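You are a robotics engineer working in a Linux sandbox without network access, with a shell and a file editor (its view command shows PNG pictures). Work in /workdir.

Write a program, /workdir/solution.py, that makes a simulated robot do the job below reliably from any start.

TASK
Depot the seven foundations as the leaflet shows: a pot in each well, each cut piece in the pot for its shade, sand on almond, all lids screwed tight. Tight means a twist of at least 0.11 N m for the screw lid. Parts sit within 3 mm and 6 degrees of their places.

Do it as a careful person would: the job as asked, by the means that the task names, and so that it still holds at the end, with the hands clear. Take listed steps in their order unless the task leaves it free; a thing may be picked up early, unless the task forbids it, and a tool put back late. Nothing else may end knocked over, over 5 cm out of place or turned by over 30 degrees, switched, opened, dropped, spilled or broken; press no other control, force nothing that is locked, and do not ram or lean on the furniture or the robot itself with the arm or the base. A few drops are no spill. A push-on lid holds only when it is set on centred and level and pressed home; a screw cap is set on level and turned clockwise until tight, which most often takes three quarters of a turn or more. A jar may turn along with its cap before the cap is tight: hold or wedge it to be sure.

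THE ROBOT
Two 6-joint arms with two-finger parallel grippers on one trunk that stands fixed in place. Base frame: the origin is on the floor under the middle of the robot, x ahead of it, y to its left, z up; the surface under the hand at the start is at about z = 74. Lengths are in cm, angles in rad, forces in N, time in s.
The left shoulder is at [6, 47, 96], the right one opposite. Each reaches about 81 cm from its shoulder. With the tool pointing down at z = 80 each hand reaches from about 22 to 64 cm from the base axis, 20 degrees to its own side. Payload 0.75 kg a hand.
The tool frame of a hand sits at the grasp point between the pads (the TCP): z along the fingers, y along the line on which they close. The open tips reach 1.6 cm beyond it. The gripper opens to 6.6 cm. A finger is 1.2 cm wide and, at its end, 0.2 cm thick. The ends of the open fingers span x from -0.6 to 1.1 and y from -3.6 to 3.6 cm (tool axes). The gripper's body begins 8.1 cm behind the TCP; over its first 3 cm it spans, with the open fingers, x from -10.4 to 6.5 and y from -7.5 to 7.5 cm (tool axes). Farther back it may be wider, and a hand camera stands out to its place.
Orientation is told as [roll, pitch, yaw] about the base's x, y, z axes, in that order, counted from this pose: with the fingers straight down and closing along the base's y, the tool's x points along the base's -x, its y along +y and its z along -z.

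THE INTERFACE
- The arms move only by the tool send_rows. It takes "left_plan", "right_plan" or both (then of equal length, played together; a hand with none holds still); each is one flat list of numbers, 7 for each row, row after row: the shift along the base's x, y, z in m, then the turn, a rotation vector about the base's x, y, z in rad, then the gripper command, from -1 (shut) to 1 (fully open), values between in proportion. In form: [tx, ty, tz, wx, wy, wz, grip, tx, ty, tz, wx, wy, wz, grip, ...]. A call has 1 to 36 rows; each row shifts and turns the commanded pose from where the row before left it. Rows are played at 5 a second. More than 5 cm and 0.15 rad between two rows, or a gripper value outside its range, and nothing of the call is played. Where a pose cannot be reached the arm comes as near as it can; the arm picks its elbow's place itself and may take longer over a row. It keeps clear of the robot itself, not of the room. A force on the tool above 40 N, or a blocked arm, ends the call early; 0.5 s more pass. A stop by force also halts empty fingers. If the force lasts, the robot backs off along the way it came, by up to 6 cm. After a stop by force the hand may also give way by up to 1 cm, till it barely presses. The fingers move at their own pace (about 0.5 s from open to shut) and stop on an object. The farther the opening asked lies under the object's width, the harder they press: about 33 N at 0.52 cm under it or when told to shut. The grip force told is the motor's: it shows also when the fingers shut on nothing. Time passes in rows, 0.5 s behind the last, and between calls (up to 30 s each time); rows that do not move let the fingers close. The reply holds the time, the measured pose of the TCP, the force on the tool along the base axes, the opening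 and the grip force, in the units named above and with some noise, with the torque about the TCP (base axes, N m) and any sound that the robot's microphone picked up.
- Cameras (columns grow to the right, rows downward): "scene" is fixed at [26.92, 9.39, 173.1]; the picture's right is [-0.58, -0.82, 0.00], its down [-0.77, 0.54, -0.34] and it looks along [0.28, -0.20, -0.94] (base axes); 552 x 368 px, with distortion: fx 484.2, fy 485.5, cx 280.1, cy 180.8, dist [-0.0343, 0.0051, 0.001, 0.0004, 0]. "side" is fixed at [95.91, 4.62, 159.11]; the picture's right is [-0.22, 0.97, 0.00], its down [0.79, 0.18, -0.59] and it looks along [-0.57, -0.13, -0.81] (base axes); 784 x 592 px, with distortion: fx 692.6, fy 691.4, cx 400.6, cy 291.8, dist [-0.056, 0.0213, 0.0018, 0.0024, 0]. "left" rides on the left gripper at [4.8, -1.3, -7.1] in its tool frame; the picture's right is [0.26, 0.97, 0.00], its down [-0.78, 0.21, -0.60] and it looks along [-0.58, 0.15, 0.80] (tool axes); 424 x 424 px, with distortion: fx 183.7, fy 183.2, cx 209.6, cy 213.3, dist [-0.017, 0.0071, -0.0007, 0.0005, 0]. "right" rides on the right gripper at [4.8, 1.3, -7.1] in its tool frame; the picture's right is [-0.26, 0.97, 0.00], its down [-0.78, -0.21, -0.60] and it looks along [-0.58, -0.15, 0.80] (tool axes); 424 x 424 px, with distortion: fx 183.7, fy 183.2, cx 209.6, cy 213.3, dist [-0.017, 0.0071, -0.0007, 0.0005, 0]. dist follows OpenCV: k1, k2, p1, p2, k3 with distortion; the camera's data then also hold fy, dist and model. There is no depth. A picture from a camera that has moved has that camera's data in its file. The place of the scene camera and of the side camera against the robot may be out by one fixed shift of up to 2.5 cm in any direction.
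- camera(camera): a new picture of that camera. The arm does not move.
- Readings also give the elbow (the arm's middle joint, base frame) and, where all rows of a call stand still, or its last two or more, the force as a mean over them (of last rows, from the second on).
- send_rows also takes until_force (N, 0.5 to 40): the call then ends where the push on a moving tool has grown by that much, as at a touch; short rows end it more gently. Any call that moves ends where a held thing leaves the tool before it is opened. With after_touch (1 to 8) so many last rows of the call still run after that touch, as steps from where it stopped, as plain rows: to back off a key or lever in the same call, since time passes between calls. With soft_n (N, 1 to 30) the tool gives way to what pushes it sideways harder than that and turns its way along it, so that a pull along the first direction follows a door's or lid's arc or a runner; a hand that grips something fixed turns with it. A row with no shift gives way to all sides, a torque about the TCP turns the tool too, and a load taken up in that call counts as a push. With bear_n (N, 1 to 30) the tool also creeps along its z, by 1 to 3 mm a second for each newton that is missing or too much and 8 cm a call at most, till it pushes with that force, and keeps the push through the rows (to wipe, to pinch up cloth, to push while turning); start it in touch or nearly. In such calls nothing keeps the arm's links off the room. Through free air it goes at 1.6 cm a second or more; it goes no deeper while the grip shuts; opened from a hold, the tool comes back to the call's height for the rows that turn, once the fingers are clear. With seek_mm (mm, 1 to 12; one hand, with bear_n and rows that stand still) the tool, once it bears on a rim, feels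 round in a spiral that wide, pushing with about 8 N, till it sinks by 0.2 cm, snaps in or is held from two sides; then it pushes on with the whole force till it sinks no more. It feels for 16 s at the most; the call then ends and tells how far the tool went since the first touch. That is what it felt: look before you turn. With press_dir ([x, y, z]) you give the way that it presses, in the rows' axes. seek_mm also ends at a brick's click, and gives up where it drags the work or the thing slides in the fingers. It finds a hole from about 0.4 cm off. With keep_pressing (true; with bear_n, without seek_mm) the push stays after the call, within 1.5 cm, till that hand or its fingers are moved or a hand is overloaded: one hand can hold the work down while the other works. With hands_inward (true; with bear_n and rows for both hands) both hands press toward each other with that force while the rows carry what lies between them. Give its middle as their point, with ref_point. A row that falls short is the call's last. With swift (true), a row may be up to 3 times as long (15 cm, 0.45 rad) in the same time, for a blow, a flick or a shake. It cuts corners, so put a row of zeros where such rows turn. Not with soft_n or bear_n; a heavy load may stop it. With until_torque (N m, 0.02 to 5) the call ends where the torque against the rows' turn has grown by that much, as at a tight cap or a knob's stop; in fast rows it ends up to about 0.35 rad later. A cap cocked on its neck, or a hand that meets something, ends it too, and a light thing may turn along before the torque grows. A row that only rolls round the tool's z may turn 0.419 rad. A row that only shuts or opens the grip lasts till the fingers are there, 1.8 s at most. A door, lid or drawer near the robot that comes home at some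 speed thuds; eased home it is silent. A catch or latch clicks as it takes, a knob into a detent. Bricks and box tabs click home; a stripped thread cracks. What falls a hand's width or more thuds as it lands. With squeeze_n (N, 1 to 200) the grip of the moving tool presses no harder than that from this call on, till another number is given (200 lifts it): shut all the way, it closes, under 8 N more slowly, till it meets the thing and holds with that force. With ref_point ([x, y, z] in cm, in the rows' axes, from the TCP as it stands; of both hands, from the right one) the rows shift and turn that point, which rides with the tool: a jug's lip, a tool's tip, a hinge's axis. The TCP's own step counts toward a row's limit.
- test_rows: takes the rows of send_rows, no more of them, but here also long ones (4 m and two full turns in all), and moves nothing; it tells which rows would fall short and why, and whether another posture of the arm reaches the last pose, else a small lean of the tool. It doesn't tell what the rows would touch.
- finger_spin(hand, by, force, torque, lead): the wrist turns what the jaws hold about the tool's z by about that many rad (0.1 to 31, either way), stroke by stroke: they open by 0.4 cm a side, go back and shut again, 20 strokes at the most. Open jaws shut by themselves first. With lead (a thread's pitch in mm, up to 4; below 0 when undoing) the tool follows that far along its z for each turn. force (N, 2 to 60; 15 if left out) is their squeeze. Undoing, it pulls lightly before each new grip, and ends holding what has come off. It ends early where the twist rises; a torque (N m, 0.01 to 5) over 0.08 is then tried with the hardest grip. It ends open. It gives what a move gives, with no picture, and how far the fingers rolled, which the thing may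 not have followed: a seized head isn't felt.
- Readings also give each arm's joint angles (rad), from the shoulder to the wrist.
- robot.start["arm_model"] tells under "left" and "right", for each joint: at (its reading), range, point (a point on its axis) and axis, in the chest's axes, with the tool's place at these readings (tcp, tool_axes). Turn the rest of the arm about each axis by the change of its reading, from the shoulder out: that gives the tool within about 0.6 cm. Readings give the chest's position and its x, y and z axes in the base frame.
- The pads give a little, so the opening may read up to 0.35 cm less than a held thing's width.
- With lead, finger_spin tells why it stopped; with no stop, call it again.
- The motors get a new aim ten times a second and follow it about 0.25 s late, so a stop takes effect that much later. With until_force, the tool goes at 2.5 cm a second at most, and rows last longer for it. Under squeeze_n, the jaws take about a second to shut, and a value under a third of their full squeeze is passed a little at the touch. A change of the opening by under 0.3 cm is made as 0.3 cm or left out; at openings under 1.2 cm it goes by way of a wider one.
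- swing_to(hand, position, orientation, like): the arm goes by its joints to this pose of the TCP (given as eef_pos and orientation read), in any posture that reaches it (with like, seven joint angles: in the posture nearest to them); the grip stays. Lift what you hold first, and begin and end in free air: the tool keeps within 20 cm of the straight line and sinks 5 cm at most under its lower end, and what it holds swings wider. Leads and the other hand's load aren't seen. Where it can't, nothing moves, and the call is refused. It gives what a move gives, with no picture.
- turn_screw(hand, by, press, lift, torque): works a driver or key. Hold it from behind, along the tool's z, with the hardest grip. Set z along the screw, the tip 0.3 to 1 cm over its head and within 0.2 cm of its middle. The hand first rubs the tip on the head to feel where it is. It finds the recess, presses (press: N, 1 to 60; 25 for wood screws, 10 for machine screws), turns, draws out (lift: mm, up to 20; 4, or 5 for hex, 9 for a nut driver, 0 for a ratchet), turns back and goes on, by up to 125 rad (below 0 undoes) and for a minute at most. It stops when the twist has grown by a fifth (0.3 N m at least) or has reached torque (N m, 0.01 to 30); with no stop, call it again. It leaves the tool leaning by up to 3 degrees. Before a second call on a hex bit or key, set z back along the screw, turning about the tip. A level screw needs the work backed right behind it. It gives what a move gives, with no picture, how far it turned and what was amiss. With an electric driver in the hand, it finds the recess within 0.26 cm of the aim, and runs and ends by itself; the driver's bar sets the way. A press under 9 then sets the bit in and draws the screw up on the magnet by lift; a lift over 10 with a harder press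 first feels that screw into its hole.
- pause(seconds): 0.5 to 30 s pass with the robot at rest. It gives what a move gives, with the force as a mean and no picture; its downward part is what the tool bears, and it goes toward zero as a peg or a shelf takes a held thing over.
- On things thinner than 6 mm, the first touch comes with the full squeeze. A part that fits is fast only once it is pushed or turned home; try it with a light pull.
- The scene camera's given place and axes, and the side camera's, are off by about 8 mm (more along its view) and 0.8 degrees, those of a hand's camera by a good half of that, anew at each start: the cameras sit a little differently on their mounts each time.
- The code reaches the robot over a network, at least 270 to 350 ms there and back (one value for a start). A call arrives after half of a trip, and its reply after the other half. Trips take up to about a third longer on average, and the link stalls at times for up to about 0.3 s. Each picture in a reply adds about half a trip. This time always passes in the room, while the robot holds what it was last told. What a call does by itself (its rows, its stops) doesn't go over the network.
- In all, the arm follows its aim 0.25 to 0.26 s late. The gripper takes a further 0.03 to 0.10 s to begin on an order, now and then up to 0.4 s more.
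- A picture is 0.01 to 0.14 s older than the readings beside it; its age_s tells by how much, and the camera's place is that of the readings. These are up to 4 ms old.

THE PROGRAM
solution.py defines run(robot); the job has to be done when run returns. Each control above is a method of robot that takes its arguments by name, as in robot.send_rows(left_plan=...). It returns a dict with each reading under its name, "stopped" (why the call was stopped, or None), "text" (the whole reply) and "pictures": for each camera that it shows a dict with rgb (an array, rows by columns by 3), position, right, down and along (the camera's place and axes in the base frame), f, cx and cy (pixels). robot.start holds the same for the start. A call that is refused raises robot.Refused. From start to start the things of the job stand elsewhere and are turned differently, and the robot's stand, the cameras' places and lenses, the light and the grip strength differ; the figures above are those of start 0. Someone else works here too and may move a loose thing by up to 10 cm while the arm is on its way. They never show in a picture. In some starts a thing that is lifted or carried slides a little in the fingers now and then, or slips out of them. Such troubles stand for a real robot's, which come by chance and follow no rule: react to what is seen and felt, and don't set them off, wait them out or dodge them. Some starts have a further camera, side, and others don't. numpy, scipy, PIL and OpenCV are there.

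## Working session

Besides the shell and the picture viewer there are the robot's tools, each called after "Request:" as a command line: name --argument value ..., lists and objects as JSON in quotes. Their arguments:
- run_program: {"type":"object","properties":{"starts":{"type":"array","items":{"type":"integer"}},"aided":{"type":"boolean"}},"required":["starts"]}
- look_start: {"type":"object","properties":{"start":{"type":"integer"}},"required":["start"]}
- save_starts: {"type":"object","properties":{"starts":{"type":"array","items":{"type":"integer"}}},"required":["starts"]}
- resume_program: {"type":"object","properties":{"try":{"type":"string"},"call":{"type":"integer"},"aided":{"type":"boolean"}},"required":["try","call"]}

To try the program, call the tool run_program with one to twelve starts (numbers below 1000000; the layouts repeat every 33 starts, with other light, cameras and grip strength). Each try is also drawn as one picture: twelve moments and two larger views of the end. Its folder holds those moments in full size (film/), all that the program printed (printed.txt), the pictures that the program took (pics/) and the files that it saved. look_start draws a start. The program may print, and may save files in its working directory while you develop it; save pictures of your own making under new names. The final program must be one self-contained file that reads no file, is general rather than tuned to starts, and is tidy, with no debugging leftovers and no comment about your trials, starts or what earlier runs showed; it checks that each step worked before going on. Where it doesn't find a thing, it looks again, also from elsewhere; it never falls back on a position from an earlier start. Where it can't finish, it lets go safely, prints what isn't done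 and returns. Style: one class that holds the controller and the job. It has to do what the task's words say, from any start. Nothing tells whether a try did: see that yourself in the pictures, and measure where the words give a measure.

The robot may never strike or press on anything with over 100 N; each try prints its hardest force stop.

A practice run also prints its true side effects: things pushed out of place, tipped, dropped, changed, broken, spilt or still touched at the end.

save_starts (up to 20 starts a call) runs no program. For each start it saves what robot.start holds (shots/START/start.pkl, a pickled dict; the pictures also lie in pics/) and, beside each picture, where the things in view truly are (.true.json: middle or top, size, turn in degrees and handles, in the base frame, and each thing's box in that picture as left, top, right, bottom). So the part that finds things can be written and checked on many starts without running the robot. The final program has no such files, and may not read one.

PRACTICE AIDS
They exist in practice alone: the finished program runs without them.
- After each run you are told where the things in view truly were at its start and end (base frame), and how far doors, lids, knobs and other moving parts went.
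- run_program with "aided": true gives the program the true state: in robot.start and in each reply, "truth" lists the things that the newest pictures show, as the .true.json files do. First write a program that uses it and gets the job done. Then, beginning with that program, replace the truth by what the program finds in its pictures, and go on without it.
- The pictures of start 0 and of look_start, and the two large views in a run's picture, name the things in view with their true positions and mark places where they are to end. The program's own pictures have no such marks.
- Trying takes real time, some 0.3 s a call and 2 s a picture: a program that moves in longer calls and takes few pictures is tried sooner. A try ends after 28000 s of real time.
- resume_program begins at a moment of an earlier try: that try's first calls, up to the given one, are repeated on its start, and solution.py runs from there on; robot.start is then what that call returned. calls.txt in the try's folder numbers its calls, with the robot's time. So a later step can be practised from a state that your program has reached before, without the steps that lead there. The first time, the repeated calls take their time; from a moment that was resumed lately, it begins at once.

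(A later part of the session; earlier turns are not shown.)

```bash
cd /workdir; ls; cat mk.sh; wc -l src/*; cat src/a_geo.py
```

```text
all_truth.pkl
ba.pkl
ba2.pkl
cache.py
cam.py
dv.py
e10.py
e11.py
e12.py
e13.py
e14.py
e15.py
e16.py
e17.py
e18.py
e2.py
e3.py
e4.py
e5.py
e6.py
e7.py
e8.py
e9.py
edge.py
exbase.py
fix.py
kin.py
lay.pkl
lids.pkl
mk.sh
mock.py
mont.py
mount.pkl
mounts.pkl
pics
plot.py
pots.pkl
rows.pkl
runs
shots
solution.py
src
src_bak1
src_bak2
start0
summ.py
t1.py
t10.py
t11.py
t12.py
t13.py
t14.py
t15.py
t16.py
t17.py
t18.py
t19.py
t2.py
t20.py
t21.py
t22.py
t23.py
t24.py
t25.py
t26.py
t27.py
t28.py
t29.py
t3.py
t30.py
t31.py
t32.py
t33.py
t34.py
t35.py
t36.py
t37.py
t38.py
t39.py
t4.py
t40.py
t41.py
t42.py
t43.py
t44.py
t45.py
t46.py
t47.py
t48.py
t49.py
t5.py
t50.py
t51.py
t52.py
t53.py
t54.py
t55.py
t56.py
t57.py
t58.py
t59.py
t6.py
t60.py
t61.py
t62.py
t63.py
t64.py
t65.py
t66.py
t67.py
t68.py
t69.py
t7.py
t70.py
t8.py
t9.py
tl.py
tr.py
tt.py
up.py
v
#!/bin/bash
# usage: mk.sh main.py [RUN LABEL] -> practice build (optionally with embedded checkpoint state)
cd /workdir; cat src/a_geo.py src/b_*.py src/c_*.py src/d_*.py $1 src/z_rec.py 2>/dev/null > solution.py
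if [ -n "$2" ]; then python - <<P
import pickle,glob,zlib,base64
d=glob.glob('/workdir/runs/$2*')[0]; c=pickle.load(open(d+'/keep.pkl','rb'))['ckpt']['$3']
open('solution.py','a').write('STATE=%r\n'%base64.b64encode(zlib.compress(pickle.dumps(c))).decode()); print('resume',d,'call',c[0])
P
fi
python -c "import ast;ast.parse(open('/workdir/solution.py').read())"; wc -l solution.py
  403 src/a_geo.py
  259 src/b_obj.py
  320 src/c_ctl.py
  445 src/d_job.py
   43 src/z_rec.py
 1470 total
"""Depot seven foundations: pots into the palette's wells, pieces into the pots, lids screwed on.

Lengths are in cm and angles in rad.  A pose is a 4 x 4 matrix; a twist is a shift followed by a
rotation vector.  The work frame is the palette's: its origin lies under the middle of the row of
wells, y runs along the row and z is the height above the floor.
"""
import itertools
from functools import partial
from types import SimpleNamespace as Record

import cv2
import numpy as np
from numpy.linalg import inv, norm
from scipy.spatial.transform import Rotation

X, Y, Z = np.eye(3)
DOWN = np.diag([-1.0, 1.0, -1.0])

# The work place.
TABLE_Z, MAT_Z, PALETTE_Z, RACK_Z, STICK_Z = 74.0, 74.8, 76.0, 76.93, 81.2
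WORK_AREA = (-23.0, 30.0, -50.0, 50.0)
MAT = (-15.2, 12.88, -28.05, 28.05)
PALETTE = (-4.62, 2.64, -18.62, 18.62)
RACK = (7.56, 11.75, -17.19, 17.19)
SWATCH = (-3.27, -2.29, 1.785)
WELL_Y = 6.3 * (2.5 - np.arange(6))
WELL_HALF, WELL_DEPTH = 1.865, 0.8
STICK_X, STICK_Y, STICK_RADIUS, SOCKET_RADIUS = 9.65, 5.0 * (3 - np.arange(7)), 0.99, 1.34
SHADES = ("cocoa", "chestnut", "amber", "toffee", "honey", "almond", "sand")

# The arms.  Joints: azimuth, shoulder, elbow, forearm roll, wrist pitch, spin.
UPPER_ARM, FOREARM, HAND = np.array([5.955, 0.0, 30.0]), 30.0, 19.97
REACH = 59.0
PLATFORM, PLATFORM_Z = (-50.0, 18.0, -90.0, 90.0), 83.0  # the robot's own shelf, in its base frame
JOINT_LOW = np.array([-2.6, -1.6, 0.3, -2.9, 0.25, -2.95])
JOINT_HIGH = np.array([2.6, 1.15, 2.9, 2.9, 2.1, 2.95])
FRICTION_BAND = np.array([2.8, 13.0, 6.0, 2.5, 3.0, 3.0]) * 1e-3
SAG, SAG_DOUBT = np.array([0, 0.3, 0.4, 0.5, 0, 0]) * 1e-3, np.array([0.01, 0.15, 0.2, 1.0, 1.0, 0.01]) * 1e-3
AIM_DOUBT = np.array([0.4, 0.4, 0.6, 0.012, 0.012, 0.008])
ARM_ERROR = np.r_[[0.05] * 6, [2.5] * 3, 0.01, 0.01, 0.001, [0.1] * 3, [0.003] * 3]
LOCAL_ERROR = np.array([0.06, 0.06, 0.06, 0.005, 0.005, 0.003])
ROW_UNITS = np.array([100, 100, 100, 1, 1, 1])
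OPEN = 6.6
TIP = np.array([0.31, 0.0, 1.66])
MOUNT = {"left": (4.8, -1.27, -7.05, -0.544, -0.418, 1.264), "right": (4.8, 1.27, -7.05, -0.448, -0.583, 1.759)}


# ---------------------------------------------------------------- poses and kinematics

def turn(vector):
    return cv2.Rodrigues(np.asarray(vector, float))[0]


def pose(position=(0, 0, 0), rotation=np.eye(3)):
    result = np.eye(4)
    result[:3, :3], result[:3, 3] = rotation, position
    return result


def carry(frame, points):
    return np.asarray(points, float) @ frame[:3, :3].T + frame[:3, 3]


def nudge(frame, twist, pivot=None):
    """The pose turned about the pivot (its own origin by default) and shifted."""
    pivot = frame[:3, 3] if pivot is None else pivot
    rotation = turn(twist[3:])
    return pose(pivot + rotation @ (frame[:3, 3] - pivot) + twist[:3], rotation @ frame[:3, :3])


def shifted(frame, shift):
    return pose(frame[:3, 3] + shift, frame[:3, :3])


def twist_between(start, end):
    return np.r_[end[:3, 3] - start[:3, 3], Rotation.from_matrix(end[:3, :3] @ start[:3, :3].T).as_rotvec()]


def pointing(yaw, lean):
    """Tool axes with the fingers down, then leaning forward, then turned about the vertical."""
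    return turn(yaw * Z) @ turn(-lean * Y) @ DOWN


def spread(shift, angle):
    """Covariance of a twist from its standard deviations."""
    return np.diag(np.r_[np.broadcast_to(shift, 3), np.broadcast_to(angle, 3)] ** 2.0)


def above_block(points, area, top):
    """Distance of points from a block that stands on the table."""
    gaps = np.c_[np.maximum(area[0] - points[:, 0], points[:, 0] - area[1]),
                 np.maximum(area[2] - points[:, 1], points[:, 1] - area[3]), points[:, 2] - top]
    return norm(np.maximum(gaps, 0), axis=1) + np.minimum(gaps.max(1), 0)


def above_post(points, centre, radius, top):
    gaps = np.c_[norm(points[:, :2] - centre[:2], axis=1) - radius, points[:, 2] - top]
    return norm(np.maximum(gaps, 0), axis=1) + np.minimum(gaps.max(1), 0)


def forward(q):
    """Pose of the tool in the shoulder's frame."""
    axes = turn(q[0] * Z) @ turn(q[1] * Y)
    elbow = axes @ UPPER_ARM
    axes = axes @ turn(q[2] * Y)
    wrist = elbow + FOREARM * axes[:, 2]
    axes = axes @ turn(q[3] * Z) @ turn(q[4] * Y) @ turn(q[5] * Z)
    return pose(wrist + HAND * axes[:, 2], axes)


def wrist_of(tool):
    return tool[:3, 3] - HAND * tool[:3, 2]


def arm_angles(wrist):
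    """The first three joints, elbow up, for a place of the wrist."""
    upper, crank = norm(UPPER_ARM), np.arctan2(UPPER_ARM[0], UPPER_ARM[2])
    span = np.clip(norm(wrist), 1.0, upper + FOREARM - 1e-6)
    lift = np.arccos((upper ** 2 + span ** 2 - FOREARM ** 2) / (2 * upper * span))
    bend = np.arccos((span ** 2 - upper ** 2 - FOREARM ** 2) / (2 * upper * FOREARM))
    slope = np.arctan2(norm(wrist[:2]), wrist[2])
    return np.array([np.arctan2(wrist[1], wrist[0]), slope - lift - crank, bend + crank])


def backward(tool):
    """Joints for a pose of the tool in the shoulder's frame."""
    q = arm_angles(wrist_of(tool))
    rest = (turn(q[0] * Z) @ turn((q[1] + q[2]) * Y)).T @ tool[:3, :3]
    return np.r_[q, np.arctan2(rest[1, 2], rest[0, 2]), np.arccos(np.clip(rest[2, 2], -1, 1)),
                 np.arctan2(rest[2, 1], -rest[2, 0])]


def jacobian(function, q):
    base = function(q)
    return np.array([twist_between(base, function(q + step)) for step in 1e-5 * np.eye(len(q))]).T / 1e-5


# ---------------------------------------------------------------- pictures

def make_view(picture):
    axes = np.array([picture["right"], picture["down"], picture["along"]], float).T
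    u, _, vt = np.linalg.svd(axes)
    rgb = np.asarray(picture["rgb"], np.float32)
    return Record(pose=pose(picture["position"], u @ vt), rgb=rgb, grey=rgb.mean(2),
                  focal=np.array([picture["f"], picture.get("fy", picture["f"])]),
                  centre=np.array([picture["cx"], picture["cy"]]), lens=np.array(picture.get("dist", np.zeros(5))),
                  hidden=np.zeros(rgb.shape[:2], np.uint8))


def altered(record, **changes):
    return Record(**{**vars(record), **changes})


def project(view, points):
    local = (points - view.pose[:3, 3]) @ view.pose[:3, :3]
    depth = np.maximum(local[..., 2], 1e-3)
    x, y = local[..., 0] / depth, local[..., 1] / depth
    k1, k2, p1, p2 = view.lens[:4]
    r2 = np.minimum(x * x + y * y, 4.0)
    scale = 1 + r2 * (k1 + r2 * k2)
    pixels = np.stack([x * scale + 2 * p1 * x * y + p2 * (r2 + 2 * x * x),
                       y * scale + 2 * p2 * x * y + p1 * (r2 + 2 * y * y)], -1)
    return np.clip(pixels * view.focal + view.centre, -4000, 4000)


def sample(image, pixels, method=cv2.INTER_CUBIC):
    flat = pixels.reshape(-1, 2).astype(np.float32)
    padded = np.concatenate([flat, np.zeros((1024 - len(flat) % 1024, 2), np.float32)]).reshape(-1, 1024, 2)
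    values = cv2.remap(image, padded, None, method, borderMode=cv2.BORDER_REPLICATE)
    return values.reshape((-1,) + image.shape[2:])[:len(flat)].reshape(pixels.shape[:-1] + image.shape[2:])


def in_sight(view, pixels, margin=3):
    size = np.array(view.hidden.shape[::-1])
    inside = ((pixels > margin) & (pixels < size - 1 - margin)).all(-1)
    return inside & (sample(view.hidden, pixels, cv2.INTER_NEAREST) == 0)


def hide(view, hulls, margin=3):
    """A copy of the view in which the given convex bodies are masked."""
    mask = np.zeros_like(view.hidden)
    for points in hulls:
        if ((points - view.pose[:3, 3]) @ view.pose[:3, 2]).max() > 1:
            cv2.fillConvexPoly(mask, cv2.convexHull(project(view, points).round().astype(np.int32)), 1)
    return altered(view, hidden=view.hidden | cv2.dilate(mask, np.ones((2 * margin + 1,) * 2, np.uint8)))


def white_balance(views):
    """Gains that turn the palette's white into a neutral 200."""
    spots = np.array([(x, y, PALETTE_Z) for x in (-1, 0, 1) for y in (WELL_Y[1:] + WELL_Y[:-1]) / 2])
    colours = [sample(view.rgb, project(view, spots))[in_sight(view, project(view, spots))] for view in views]
    return np.float32(200 / np.median(np.concatenate(colours), 0))


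def plane_grid(area, height, step):
    x, y = np.meshgrid(np.arange(area[0], area[1], step), np.arange(area[2], area[3], step), indexing="ij")
    return np.stack([x, y, np.full_like(x, height)], -1)


# ---------------------------------------------------------------- edge models
# An edge model has one row for each sample: its point, the edge's direction and the brighter side.

def line_edge(start, end, bright, count, trim=0.05):
    start, end = np.array(start, float), np.array(end, float)
    points = start + np.linspace(trim, 1 - trim, count)[:, None] * (end - start)
    return np.c_[points, np.tile(np.r_[(end - start) / norm(end - start), bright], (count, 1))]


def rectangle_edges(area, height, inward, step, trim):
    x0, x1, y0, y1 = area
    corners = np.array([[x0, y0, height], [x1, y0, height], [x1, y1, height], [x0, y1, height]])
    edges = []
    for start, end in zip(corners, np.roll(corners, -1, 0)):
        length = norm(end - start)
        edges.append(line_edge(start, end, inward * np.cross(Z, end - start) / length,
                               max(2, int(length / step)), min(trim / length, 0.35)))
    return np.concatenate(edges)


def circle(radius, count):
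    """An outline: points and outward normals."""
    angles = (np.arange(count) + 0.5) * 2 * np.pi / count
    normals = np.c_[np.cos(angles), np.sin(angles), np.zeros(count)]
    return radius * normals, normals


def rounded_rectangle(area, radius, step):
    """An outline: points and outward normals."""
    x0, x1, y0, y1 = np.add(area, (radius, -radius, radius, -radius))
    corners = np.array([[x1, y0, 0], [x1, y1, 0], [x0, y1, 0], [x0, y0, 0]])
    cores, angles = [], []
    for k, (start, end) in enumerate(zip(corners, np.roll(corners, -1, 0))):
        count = int(norm(end - start) / step) + 2
        cores += [*np.linspace(start, end, count), end, end, end]
        angles += [90 * k] * count + [90 * k + 20, 90 * k + 45, 90 * k + 70]
    normals = np.c_[np.cos(np.radians(angles)), np.sin(np.radians(angles)), np.zeros(len(angles))]
    return np.array(cores) + radius * normals, normals


def silhouette(outline, low, high, eye, bright=-1):
    """Edges of a prism where its surface turns away from the eye; bright is -1 if the prism is the brighter."""
    points, normals = outline
    facing = ((eye - points) * normals).sum(1) > 0
    edges = [np.c_[points + height * Z, np.cross(Z, normals), bright * (normals + cap * Z)]
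             [facing != (cap * (eye[2] - height) > 0)] for height, cap in ((low, -1), (high, 1))]
    for index in np.flatnonzero(facing != np.roll(facing, 1)):
        point, normal = (points[index] + points[index - 1]) / 2, normals[index] + normals[index - 1]
        edges.append(line_edge(point + low * Z, point + high * Z, bright * normal, 3, 0.25))
    return np.concatenate(edges)


def flanks(centre, radius, low, high, eye):
    """The two outlines of a dark upright cylinder."""
    away = (centre - eye) * (1, 1, 0)
    away, sine = away / (norm(away) + 1e-9), radius / max(norm(away), 1.01 * radius)
    normals = [side * np.cross(Z, away) * np.sqrt(1 - sine ** 2) - away * sine for side in (1, -1)]
    return np.concatenate([line_edge(centre + radius * n + low * Z, centre + radius * n + high * Z, n, 6) for n in normals])


def resolved(edges, room, eye):
    """The edges that the eye can tell from a neighbouring edge which lies off them by room."""
    sight = edges[:, :3] - eye
    across = np.cross(sight, edges[:, 3:6])
    return edges[np.abs((across * room).sum(1)) > 0.02 * norm(across, axis=1) * norm(sight, axis=1)]


MAT_OUTLINE = rounded_rectangle(MAT, 1.5, 1.0)
RACK_OUTLINE = rounded_rectangle(RACK, 0.02, 0.7)
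SOCKET_EDGES = np.concatenate([np.c_[points + (STICK_X, y, RACK_Z), np.cross(Z, normals), normals]
                               for y in STICK_Y for points, normals in [circle(SOCKET_RADIUS, 18)]])
BORDER_EDGES = rectangle_edges(PALETTE, PALETTE_Z, 1, 0.6, 1.9)
SWATCH_EDGES = np.concatenate([rectangle_edges((*SWATCH[:2], y - SWATCH[2], y + SWATCH[2]), PALETTE_Z, -1, 0.45, 0.3)
                               for y in WELL_Y])
WELL_EDGES = np.concatenate([rectangle_edges((-WELL_HALF, WELL_HALF, y - WELL_HALF, y + WELL_HALF), PALETTE_Z, -1, 0.5, 0.45)
                             for y in WELL_Y])
PALETTE_EDGES = np.concatenate([BORDER_EDGES, SWATCH_EDGES, WELL_EDGES])


def rough_fixture_edges(eye):
    return np.concatenate([PALETTE_EDGES, silhouette(MAT_OUTLINE, TABLE_Z + 0.25, MAT_Z, eye, 1)])


def facing(edges, eye):
    """How squarely the bright side of each level edge is turned toward the eye."""
    sight = (eye - edges[:, :3]) * (1, 1, 0)
    return (sight * edges[:, 6:]).sum(1) / (norm(sight, axis=1) + 1e-9)


def clear_of_rack(edges, eye):
    """The edges that the rack does not hide."""
    slopes = (eye - edges[:, :3]) / (eye[2] - edges[:, 2:3])
    gaps = [above_block(edges[:, :3] + slopes * (height - edges[:, 2:3]), RACK, 99) for height in (RACK_Z - 1, RACK_Z)]
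    return edges[np.min(gaps, 0) > 0.5]


def fixture_edges(eye):
    side_shows = facing(BORDER_EDGES, eye)[:, None] < 0
    rack = silhouette(RACK_OUTLINE, MAT_Z + 0.13, RACK_Z, eye)
    return np.concatenate([
        clear_of_rack(silhouette(MAT_OUTLINE, TABLE_Z + 0.25, MAT_Z, eye, 1), eye),
        resolved(BORDER_EDGES, np.where(side_shows, (PALETTE_Z - MAT_Z) * Z, 0.9 * BORDER_EDGES[:, 6:]), eye),
        resolved(SWATCH_EDGES, SWATCH_EDGES[:, 6:] * (0.55, 1.5, 0), eye),
        resolved(WELL_EDGES, WELL_EDGES[:, 6:] * np.where(WELL_EDGES[:, :1] < 0, (0.4, 0.9, 0), (0.75, 0.9, 0)), eye),
        rack[rack[:, 0] < RACK[1] - 1.5], SOCKET_EDGES[facing(SOCKET_EDGES, eye) > 0.1],
        *(flanks(np.array([STICK_X, y, 0]), STICK_RADIUS, RACK_Z + 1.0, STICK_Z - 0.7, eye) for y in STICK_Y)])


def finger_edges(width):
    """Outlines of both fingers in the tool's frame."""
    edges = []
    for side in (1, -1):
        near, far, far_root, outer, outer_root = np.array(
            [[0.793, 0, 1.68], [-0.166, 0, 1.656], [-2.406, 0.615, -4.5], [0.793, 0.21, 1.68], [1.543, 1.771, -2]]
        ) * (1, side, 1) + side * width / 2 * Y
        edges += [line_edge(far, far_root, -side * Y, 24, 0.03), line_edge(outer, outer_root, Z, 24, 0.03),
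                  line_edge(near, far, -side * Y, 8, 0.25)]
    return np.concatenate(edges)


def finger_hulls(width):
    hull = np.array([[0.8, 0, 1.68], [0.8, 0.21, 1.68], [-0.17, 0, 1.66], [-2.4, 0.6, -4.5], [-3, 0.8, -6.3],
                     [1.54, 1.77, -2], [2.2, 3.6, -2.6], [2.2, 7, -2.6], [1.8, 0.5, -4.5], [-1, 1, -7.5], [0, 7, -6]])
    return [(hull + width / 2 * Y) * (1, side, 1) for side in (1, -1)]


# ---------------------------------------------------------------- fitting models to pictures

def edge_pixels(view, frame, edges):
    """Visible samples of an edge model: points, pixels and normals toward the brighter side."""
    points = carry(frame, edges[:, :3])
    pixels = project(view, points)
    along = project(view, carry(frame, edges[:, :3] + 0.01 * edges[:, 3:6])) - pixels
    bright = project(view, carry(frame, edges[:, :3] + 0.01 * edges[:, 6:9])) - pixels
    normals = np.c_[-along[:, 1], along[:, 0]] / (norm(along, axis=1, keepdims=True) + 1e-12)
    normals *= np.where((normals * bright).sum(1) < 0, -1, 1)[:, None]
    seen = in_sight(view, pixels) & ((points - view.pose[:3, 3]) @ view.pose[:3, 2] > 1)
    return points[seen], pixels[seen], normals[seen], seen


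def find_steps(image, pixels, normals, reach, least):
    """Offsets along the normals to the nearest strong rise in brightness or change of colour, and whether there is one."""
    offsets = np.arange(-reach - 1.5, reach + 1.51, 0.5)
    across = np.c_[-normals[:, 1], normals[:, 0]]
    profile = sum(sample(image, (pixels + k * across)[:, None] + offsets[:, None] * normals[:, None])
                  for k in (-1, 0, 1)) / 3
    slope, offsets = (profile[:, 4:] - profile[:, :-4]) / 2, offsets[2:-2]
    slope = norm(slope, axis=2) / np.sqrt(3) if slope.ndim == 3 else slope
    best = np.argmax((slope * np.exp(-0.5 * (offsets / (1.5 * reach)) ** 2))[:, 1:-1], 1) + 1
    before, peak, after = (slope[np.arange(len(best)), best + k] for k in (-1, 0, 1))
    found = (peak >= before) & (peak >= after) & (peak > least)
    return np.where(found, offsets[best] + 0.25 * (before - after) / np.minimum(before - 2 * peak + after, -1e-6), 0), found


def pixel_gradients(view, points, pixels, normals, pivot):
    """How far each sample moves along its normal for a twist of the body about the pivot."""
    by_shift = np.stack([((project(view, points + 1e-3 * axis) - pixels) * normals).sum(1) for axis in np.eye(3)], 1) / 1e-3
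    return np.c_[by_shift, np.cross(points - pivot, by_shift)]


def fit_edges(views, shape, frame, covariance, reaches, pivot=None, least=3.0, noise=0.5, twist=np.zeros(6)):
    """Refine the pose of a body whose edge model is shape(eye), from a guess of the given covariance."""
    pivot = frame[:3, 3] if pivot is None else pivot
    prior = inv(covariance)
    for reach in reaches:
        current, parts = nudge(frame, twist, pivot), []
        for view in views:
            edges = shape(carry(inv(current), view.pose[:3, 3]))
            points, pixels, normals, _ = edge_pixels(view, current, edges)
            parts.append((pixel_gradients(view, points, pixels, normals, pivot + twist[:3]),
                          *find_steps(view.grey, pixels, normals, reach, least)))
        gradients, offsets, found = (np.concatenate(column) for column in zip(*parts))
        step = np.zeros(6)
        for _ in range(4):
            weights = found / (1 + ((offsets - gradients @ step) / (0.3 * reach)) ** 2) ** 2 / noise ** 2
            information = gradients.T @ (gradients * weights[:, None])
            step = np.linalg.solve(information + prior, gradients.T @ (weights * offsets) - prior @ twist)
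        twist = twist + step
    matched = int((found & (np.abs(offsets - gradients @ step) < 1)).sum())
    return Record(pose=nudge(frame, twist, pivot), twist=twist, information=information, matched=matched,
                  share=matched / max(len(found), 1), evidence=(information + prior) @ twist)


def search_fixture(view, centre, span, yaws, tilts):
    """Find the fixture in a picture whose camera pose is only roughly known.  Returns the best fit."""
    step, eye = 0.3, view.pose[:3, 3]
    half = np.array([6.0, 20.0])
    template = np.zeros((*np.ceil(2 * half / step).astype(int), 2), np.float32)
    np.add.at(template, tuple(((PALETTE_EDGES[:, :2] + half) / step).round().astype(int).T), PALETTE_EDGES[:, 6:8])
    grid = plane_grid((-half[0] - span, half[0] + span, -half[1] - span, half[1] + span), PALETTE_Z, step)
    guesses = []
    for yaw, roll, pitch in itertools.product(yaws, tilts, tilts):
        frame = nudge(pose((*centre[:2], 0), turn(yaw * Z)), np.array([0, 0, 0, roll, pitch, 0]), eye)
        pixels = project(view, carry(frame, grid))
        flat = cv2.GaussianBlur(np.log(sample(view.grey, pixels, cv2.INTER_LINEAR) + 20), (0, 0), 1.0)
        slopes = np.dstack(np.gradient(flat))
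        slopes *= (in_sight(view, pixels) / (norm(slopes, axis=2) + 0.02))[..., None]
        scores = cv2.matchTemplate(slopes.astype(np.float32), template, cv2.TM_CCORR)
        cell = np.unravel_index(scores.argmax(), scores.shape)
        guesses.append((scores.max(), frame @ pose((*(np.array(cell) * step - span), 0))))
    guesses.sort(key=lambda guess: -guess[0])
    fits = [fit_edges([view], rough_fixture_edges, frame, spread(2.0, 0.08), (8, 6, 4, 3, 2, 2, 1.5),
                      carry(frame, PALETTE_Z * Z)) for _, frame in guesses[:4]]
    return max(fits, key=lambda fit: fit.matched)
```

```bash
cd /workdir; cat src/b_obj.py
```

```text
# ---------------------------------------------------------------- the loose things
# Each thing's frame lies in the middle of its underside, with z along its axis.

POT_HALF, POT_SHOULDER, POT_HEIGHT, POT_FLOOR = 1.8, 1.7, 2.44, 0.52
NECK_OUTER, NECK_INNER = 1.55, 1.29
LID_RADIUS, LID_HEIGHT, LID_PITCH = 1.85, 1.1, 0.32
LID_START, LID_END = 0.33, 0.67  # how far the lid reaches over the neck when set on and when tight
TIGHT = 0.11  # N m
FREE_TURN = 5.3  # about so far a lid turns before it begins to bind
PIECE_RADIUS, PIECE_Z = 0.9, 81.1
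POT_BODY = rounded_rectangle((-1.815, 1.815, -1.815, 1.815), 0.42, 0.3)
POT_NECK = circle(NECK_OUTER, 44)
POT_BORE = circle(NECK_INNER, 40)[0], -circle(NECK_INNER, 40)[1]
LID_RIM, LID_TOP, LID_WINDOW = circle(1.83, 64), circle(1.76, 64), circle(1.39, 44)
PIECE_RIM = circle(0.89, 40)


def neck_edges(eye):
    return np.concatenate([silhouette(POT_NECK, 1.87, POT_HEIGHT, eye), silhouette(POT_BORE, 1.78, POT_HEIGHT, eye)])


def pot_edges(eye):
    return np.concatenate([silhouette(POT_BODY, 0.09, POT_SHOULDER, eye), neck_edges(eye)])


def ring_edges(outline, height, bright):
    points, normals = outline
    return np.c_[points + height * Z, np.cross(Z, normals), bright * normals]


def lid_edges(eye):
    """The ribbed skirt, the far half of the smooth top and the window in it."""
    skirt, top = silhouette(LID_RIM, 0.09, LID_HEIGHT, eye, 1), ring_edges(LID_TOP, LID_HEIGHT, 1)
    return np.concatenate([skirt[skirt[:, 2] < LID_HEIGHT], top[facing(top, eye) < 0], ring_edges(LID_WINDOW, LID_HEIGHT, -1)])


def piece_edges(height, eye):
    return silhouette(PIECE_RIM, 0.05, height - 0.03, eye)


def blueness(rgb):
    return rgb @ np.float32([-1.3, 0, 2.0])


def lightness(rgb):
    return rgb @ np.float32([0.2, 0.3, 0.5])


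def tones(rgb):
    """All three colours, with the dark ones drawn apart."""
    return 60 * np.log(np.maximum(rgb, 0) + 25)


def warmth(rgb):
    return 150 * (rgb[..., 0] - rgb[..., 2]) / (rgb.mean(-1) + 25)


# A kind of thing: how it looks (rings are radius, softness and weight of its round edges from above)
# and how it is gripped (turns are the hand's possible yaws about it).
ANY_TURN = np.radians(np.arange(-180, 180, 15))
POT = Record(name="pot", count=6, outline=POT_BODY[0], height=POT_HEIGHT, width=2 * POT_HALF,
             edges=pot_edges, contrast=blueness, least=1.0, noise=0.5, clear=0.68, yaws=np.radians(np.arange(0, 90, 7.5)),
             cue=blueness, rings=((1.6, 0.15, -0.5), (2.0, 0.25, -0.3), (1.15, 0.15, 0.4)),
             turns=np.radians([0, 90, 180, 270]), grip_height=1.27, grip_offset=TIP[0], squeeze=12)
LID = Record(name="lid", count=6, outline=LID_RIM[0], height=LID_HEIGHT, width=2 * LID_RADIUS,
             edges=lid_edges, contrast=lightness, least=1.2, noise=0.5, clear=0.9, yaws=[0.0],
             cue=lightness, rings=((1.82, 0.15, 1.0),),
             turns=ANY_TURN, grip_height=0.55, grip_offset=0.05, squeeze=25)
PIECES = [Record(name=shade + " piece", count=1, outline=PIECE_RIM[0], height=height, width=2 * PIECE_RADIUS,
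                 edges=partial(piece_edges, height), contrast=tones, least=1.5, noise=0.7, clear=0.75, yaws=[0.0],
                 cue=warmth, rings=((0.9, 0.15, -1.0),),
                 turns=ANY_TURN, grip_height=0.55, grip_offset=TIP[0], squeeze=3)
          for shade, height in zip(SHADES, 1.04 - 0.025 * np.arange(7))]


def hull_of(kind, frame):
    return carry(frame, np.r_[kind.outline, kind.outline + kind.height * Z])


def middle_of(kind, frame):
    return carry(frame, kind.height / 2 * Z)


def tilt_of(frame):
    return np.arccos(np.clip(frame[2, 2], -1, 1))


def yaw_of(frame):
    return np.arctan2(frame[1, 0] - frame[0, 1], frame[0, 0] + frame[1, 1])


def tinted(view, kind):
    return altered(view, grey=kind.contrast(view.rgb).astype(np.float32))


def beyond_mat(position):
    """Signed distance from the mat's edge and the direction away from the mat."""
    low, high = np.array([MAT[0], MAT[2]]) + 1.5, np.array([MAT[1], MAT[3]]) - 1.5
    away = position[:2] - np.clip(position[:2], low, high)
    return norm(away) - 1.5, np.r_[away / (norm(away) + 1e-9), 0]


def resting(kind, position, yaw, support):
    """Pose of a thing that stands on the "mat", on the "table" or aslant on the mat's "edge"."""
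    axes = turn(yaw * Z)
    if support != "edge":
        return pose((*position[:2], MAT_Z if support == "mat" else TABLE_Z), axes)
    distance, outward = beyond_mat(position)
    extent = (kind.outline @ axes.T @ outward).max()
    slope = np.arctan2(MAT_Z - TABLE_Z, max(distance, -0.5) + 0.96 * extent + 1e-9)
    return pose((*position[:2], TABLE_Z + extent * np.sin(slope)), turn(slope * np.cross(Z, outward)) @ axes)


def supports(position, doubt):
    distance = beyond_mat(position)[0]
    return [name for name, low, high in (("mat", -99, 0.1), ("table", 1.7, 999), ("edge", -0.5, 2.4))
            if low - doubt < distance < high + doubt]


def slope_field(view, kind):
    """Gradients as complex numbers, with all clear edges counting alike.

    A change of colour has no bright side, so its angle is doubled.  Returns the field and that factor.
    """
    down, right = np.gradient(cv2.GaussianBlur(view.grey, (0, 0), 1.0), axis=(0, 1))
    slopes = right + 1j * down
    if slopes.ndim == 3:
        field, power = (slopes ** 2).mean(2) / ((np.abs(slopes) ** 2).mean(2) + kind.least ** 2), 2
    else:
        field, power = slopes / (np.abs(slopes) + kind.least), 1
    return np.dstack([field.real, field.imag]).astype(np.float32) * (view.hidden == 0)[..., None], power


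def agreement(views, kind, frames, shifts=np.zeros((1, 3))):
    """How well the thing's edges agree with the views, from -1 to 1, for each pose moved by each shift."""
    scores, counts = np.zeros((len(frames), len(shifts))), np.full((len(frames), 1), 5.0)
    for view in views:
        field, power = slope_field(view, kind)
        for score, count, frame in zip(scores, counts, frames):
            _, pixels, normals, _ = edge_pixels(view, frame, kind.edges(carry(inv(frame), view.pose[:3, 3]))[::2])
            moves = project(view, middle_of(kind, frame) + shifts) - project(view, middle_of(kind, frame))
            slopes, normals = sample(field, pixels + moves[:, None], cv2.INTER_LINEAR), (normals @ (1, 1j)) ** power
            score += slopes[..., 0] @ normals.real + slopes[..., 1] @ normals.imag
            count += len(pixels)
    return scores / counts


def scan(views, kind, frames, shifts):
    """Of the given poses, each moved by each of the shifts, the one that agrees best with the views."""
    scores = agreement(views, kind, frames, shifts)
    which, where = np.unravel_index(scores.argmax(), scores.shape)
    return shifted(frames[which], shifts[where])


def square_of_shifts(span, first=X, second=Y, step=0.12):
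    steps = np.arange(-span, span + step / 2, step)
    return (steps[:, None, None] * first + steps[:, None] * second).reshape(-1, 3)


def refine(view, kind, guess, covariance, span, pivot=None):
    """Fit a thing in one view, searching across the line of sight by up to span.  The fit has a score."""
    view, pivot = tinted(view, kind), middle_of(kind, guess) if pivot is None else pivot
    start = scan([view], kind, [guess], square_of_shifts(span, *view.pose[:3, :2].T, 0.06))
    fit = fit_edges([view], kind.edges, guess, covariance, (2.5, 2, 1.5, 1.5), pivot, kind.least, kind.noise,
                    np.r_[(start - guess)[:3, 3], 0, 0, 0])
    return altered(fit, score=fit.share + agreement([view], kind, [fit.pose])[0, 0])


def measure(views, kind, position, span):
    """Fit a thing that stands within span of the position.  Returns the best fit."""
    views, fits = [tinted(view, kind) for view in views], []
    for support in supports(position, span):
        frame = scan(views, kind, [resting(kind, position, yaw, support) for yaw in kind.yaws], square_of_shifts(span))
        for reaches in ((3, 2), (2, 1.5)):
            middle = middle_of(kind, frame)
            guess = resting(kind, frame[:3, 3], yaw_of(frame), support)
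            guess = shifted(guess, (middle - middle_of(kind, guess)) * (1, 1, 0))
            lean = 0.03 if support == "edge" else 0.004
            fit = fit_edges(views, kind.edges, guess, spread((0.3, 0.3, 0.06), (lean, lean, 0.1)), reaches,
                            middle_of(kind, guess), kind.least, kind.noise)
            frame = fit.pose
        if support in supports(frame[:3, 3], 0.15):
            fits.append(altered(fit, score=fit.share + agreement(views, kind, [frame])[0, 0] - 0.03 * (support == "edge")))
    return max(fits, key=lambda fit: fit.score, default=Record(pose=pose(position), score=0.0))


def view_weight(view, points):
    """How much a view counts at these points: the nearer and steeper it is, the more."""
    sight = points - view.pose[:3, 3]
    seen = in_sight(view, project(view, points)) & (sight @ view.pose[:3, 2] > 1)
    return seen * sight[..., 2] ** 4 / norm(sight, axis=-1) ** 6


def ring_votes(views, kind, grid, step):
    """For each point of a level grid, how clearly the thing's round edges lie about it."""
    slopes, weights = 0, 1e-15
    for view in views:
        tone = sample(kind.cue(view.rgb).astype(np.float32), project(view, grid), cv2.INTER_LINEAR)
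        slope, weight = np.dstack(np.gradient(cv2.GaussianBlur(tone, (0, 0), 1.0))), view_weight(view, grid)
        slopes = slopes + slope * (weight / (norm(slope, axis=2) + 0.7 * kind.least))[..., None]
        weights = weights + weight
    offsets = np.dstack(np.mgrid[-18:19, -18:19]) * step
    distance = norm(offsets, axis=2) + 1e-9
    profile = sum(gain * np.exp(-0.5 * ((distance - radius) / soft) ** 2) / (radius * soft) for radius, soft, gain in kind.rings)
    kernels = offsets * (profile / distance)[..., None] * step ** 2 / (2 * np.pi) ** 1.5
    return sum(cv2.filter2D(slopes[..., axis] / weights, -1, kernels[..., axis]) for axis in (0, 1))


def detect(views, kind, step=0.15):
    """Fits of all that looks like this kind of thing on the table and the mat, the clearest first."""
    grids = [plane_grid(WORK_AREA, support + 0.9 * kind.height, step) for support in (TABLE_Z, MAT_Z)]
    votes = np.max([ring_votes(views, kind, grid, step) for grid in grids], 0)
    spots = plane_grid(WORK_AREA, TABLE_Z, step).reshape(-1, 3)
    gaps = np.min([above_block(spots, PALETTE, 99), above_block(spots, RACK, 99), from_leaflet(spots) + 3], 0)
    votes *= gaps.reshape(votes.shape) > 0.4 * kind.width
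    peaks = (votes == cv2.dilate(votes, np.ones((27, 27)))) & (votes > 0.2)
    fits = []
    for vote, spot in sorted(zip(votes[peaks], grids[0][peaks]), key=lambda peak: -peak[0])[:14]:
        nearest = sorted(views, key=lambda view: -view_weight(view, spot[None])[0])[:3]
        fits.append(altered(measure(nearest, kind, spot, 0.7), vote=vote))
    return sorted((fit for fit in fits if fit.score + fit.vote > kind.clear + 0.35), key=lambda fit: -fit.score - fit.vote)


# ---------------------------------------------------------------- room for the hand

def grip_pose(kind, yaw, lean):
    """Pose of the tool in the frame of the thing that it grips."""
    return pose(kind.grip_height * Z, pointing(yaw, lean)) @ pose((-kind.grip_offset, 0, -TIP[2]))


def hand_points(width):
    """Points on the surface of the fingers and of the gripper's body, in the tool's frame."""
    depth, across, outward = (part.ravel() for part in np.meshgrid(
        [0, 0.4, 0.8, 1.3, 2, 3, 4, 5.5, 7, 8.5, 9.7], np.linspace(0, 1, 4), [0, 1]))
    finger = np.c_[-0.17 - 0.364 * depth + across * (0.96 + 0.57 * depth),
                   width / 2 + 0.1 * depth + outward * (0.21 + 0.33 * depth), TIP[2] - depth]
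    body = np.array(list(itertools.product(np.linspace(-10.4, 6.5, 7), np.linspace(-7.5, 7.5, 7), (-8.1, -13))))
    return np.r_[finger, finger * (1, -1, 1), body[(body[:, 0] > -6) | (np.abs(body[:, 1]) < 5.1)]]


OPEN_HAND = hand_points(OPEN)


def from_thing(points, kind, frame):
    local = carry(inv(frame), points)
    if kind is POT:
        return above_block(local, (-POT_HALF, POT_HALF, -POT_HALF, POT_HALF), kind.height)
    return above_post(local, np.zeros(2), kind.width / 2, kind.height)


def from_leaflet(points):
    """Distance from the room that the leaflet may take up behind the rack."""
    return np.maximum((17.5 + 0.25 * (points[:, 2] - TABLE_Z) - points[:, 0]), np.abs(points[:, 1] + 1) - 24)


class Lost(Exception):
    """A move was stopped, or the thing given as the argument is not where it was thought to be."""
```

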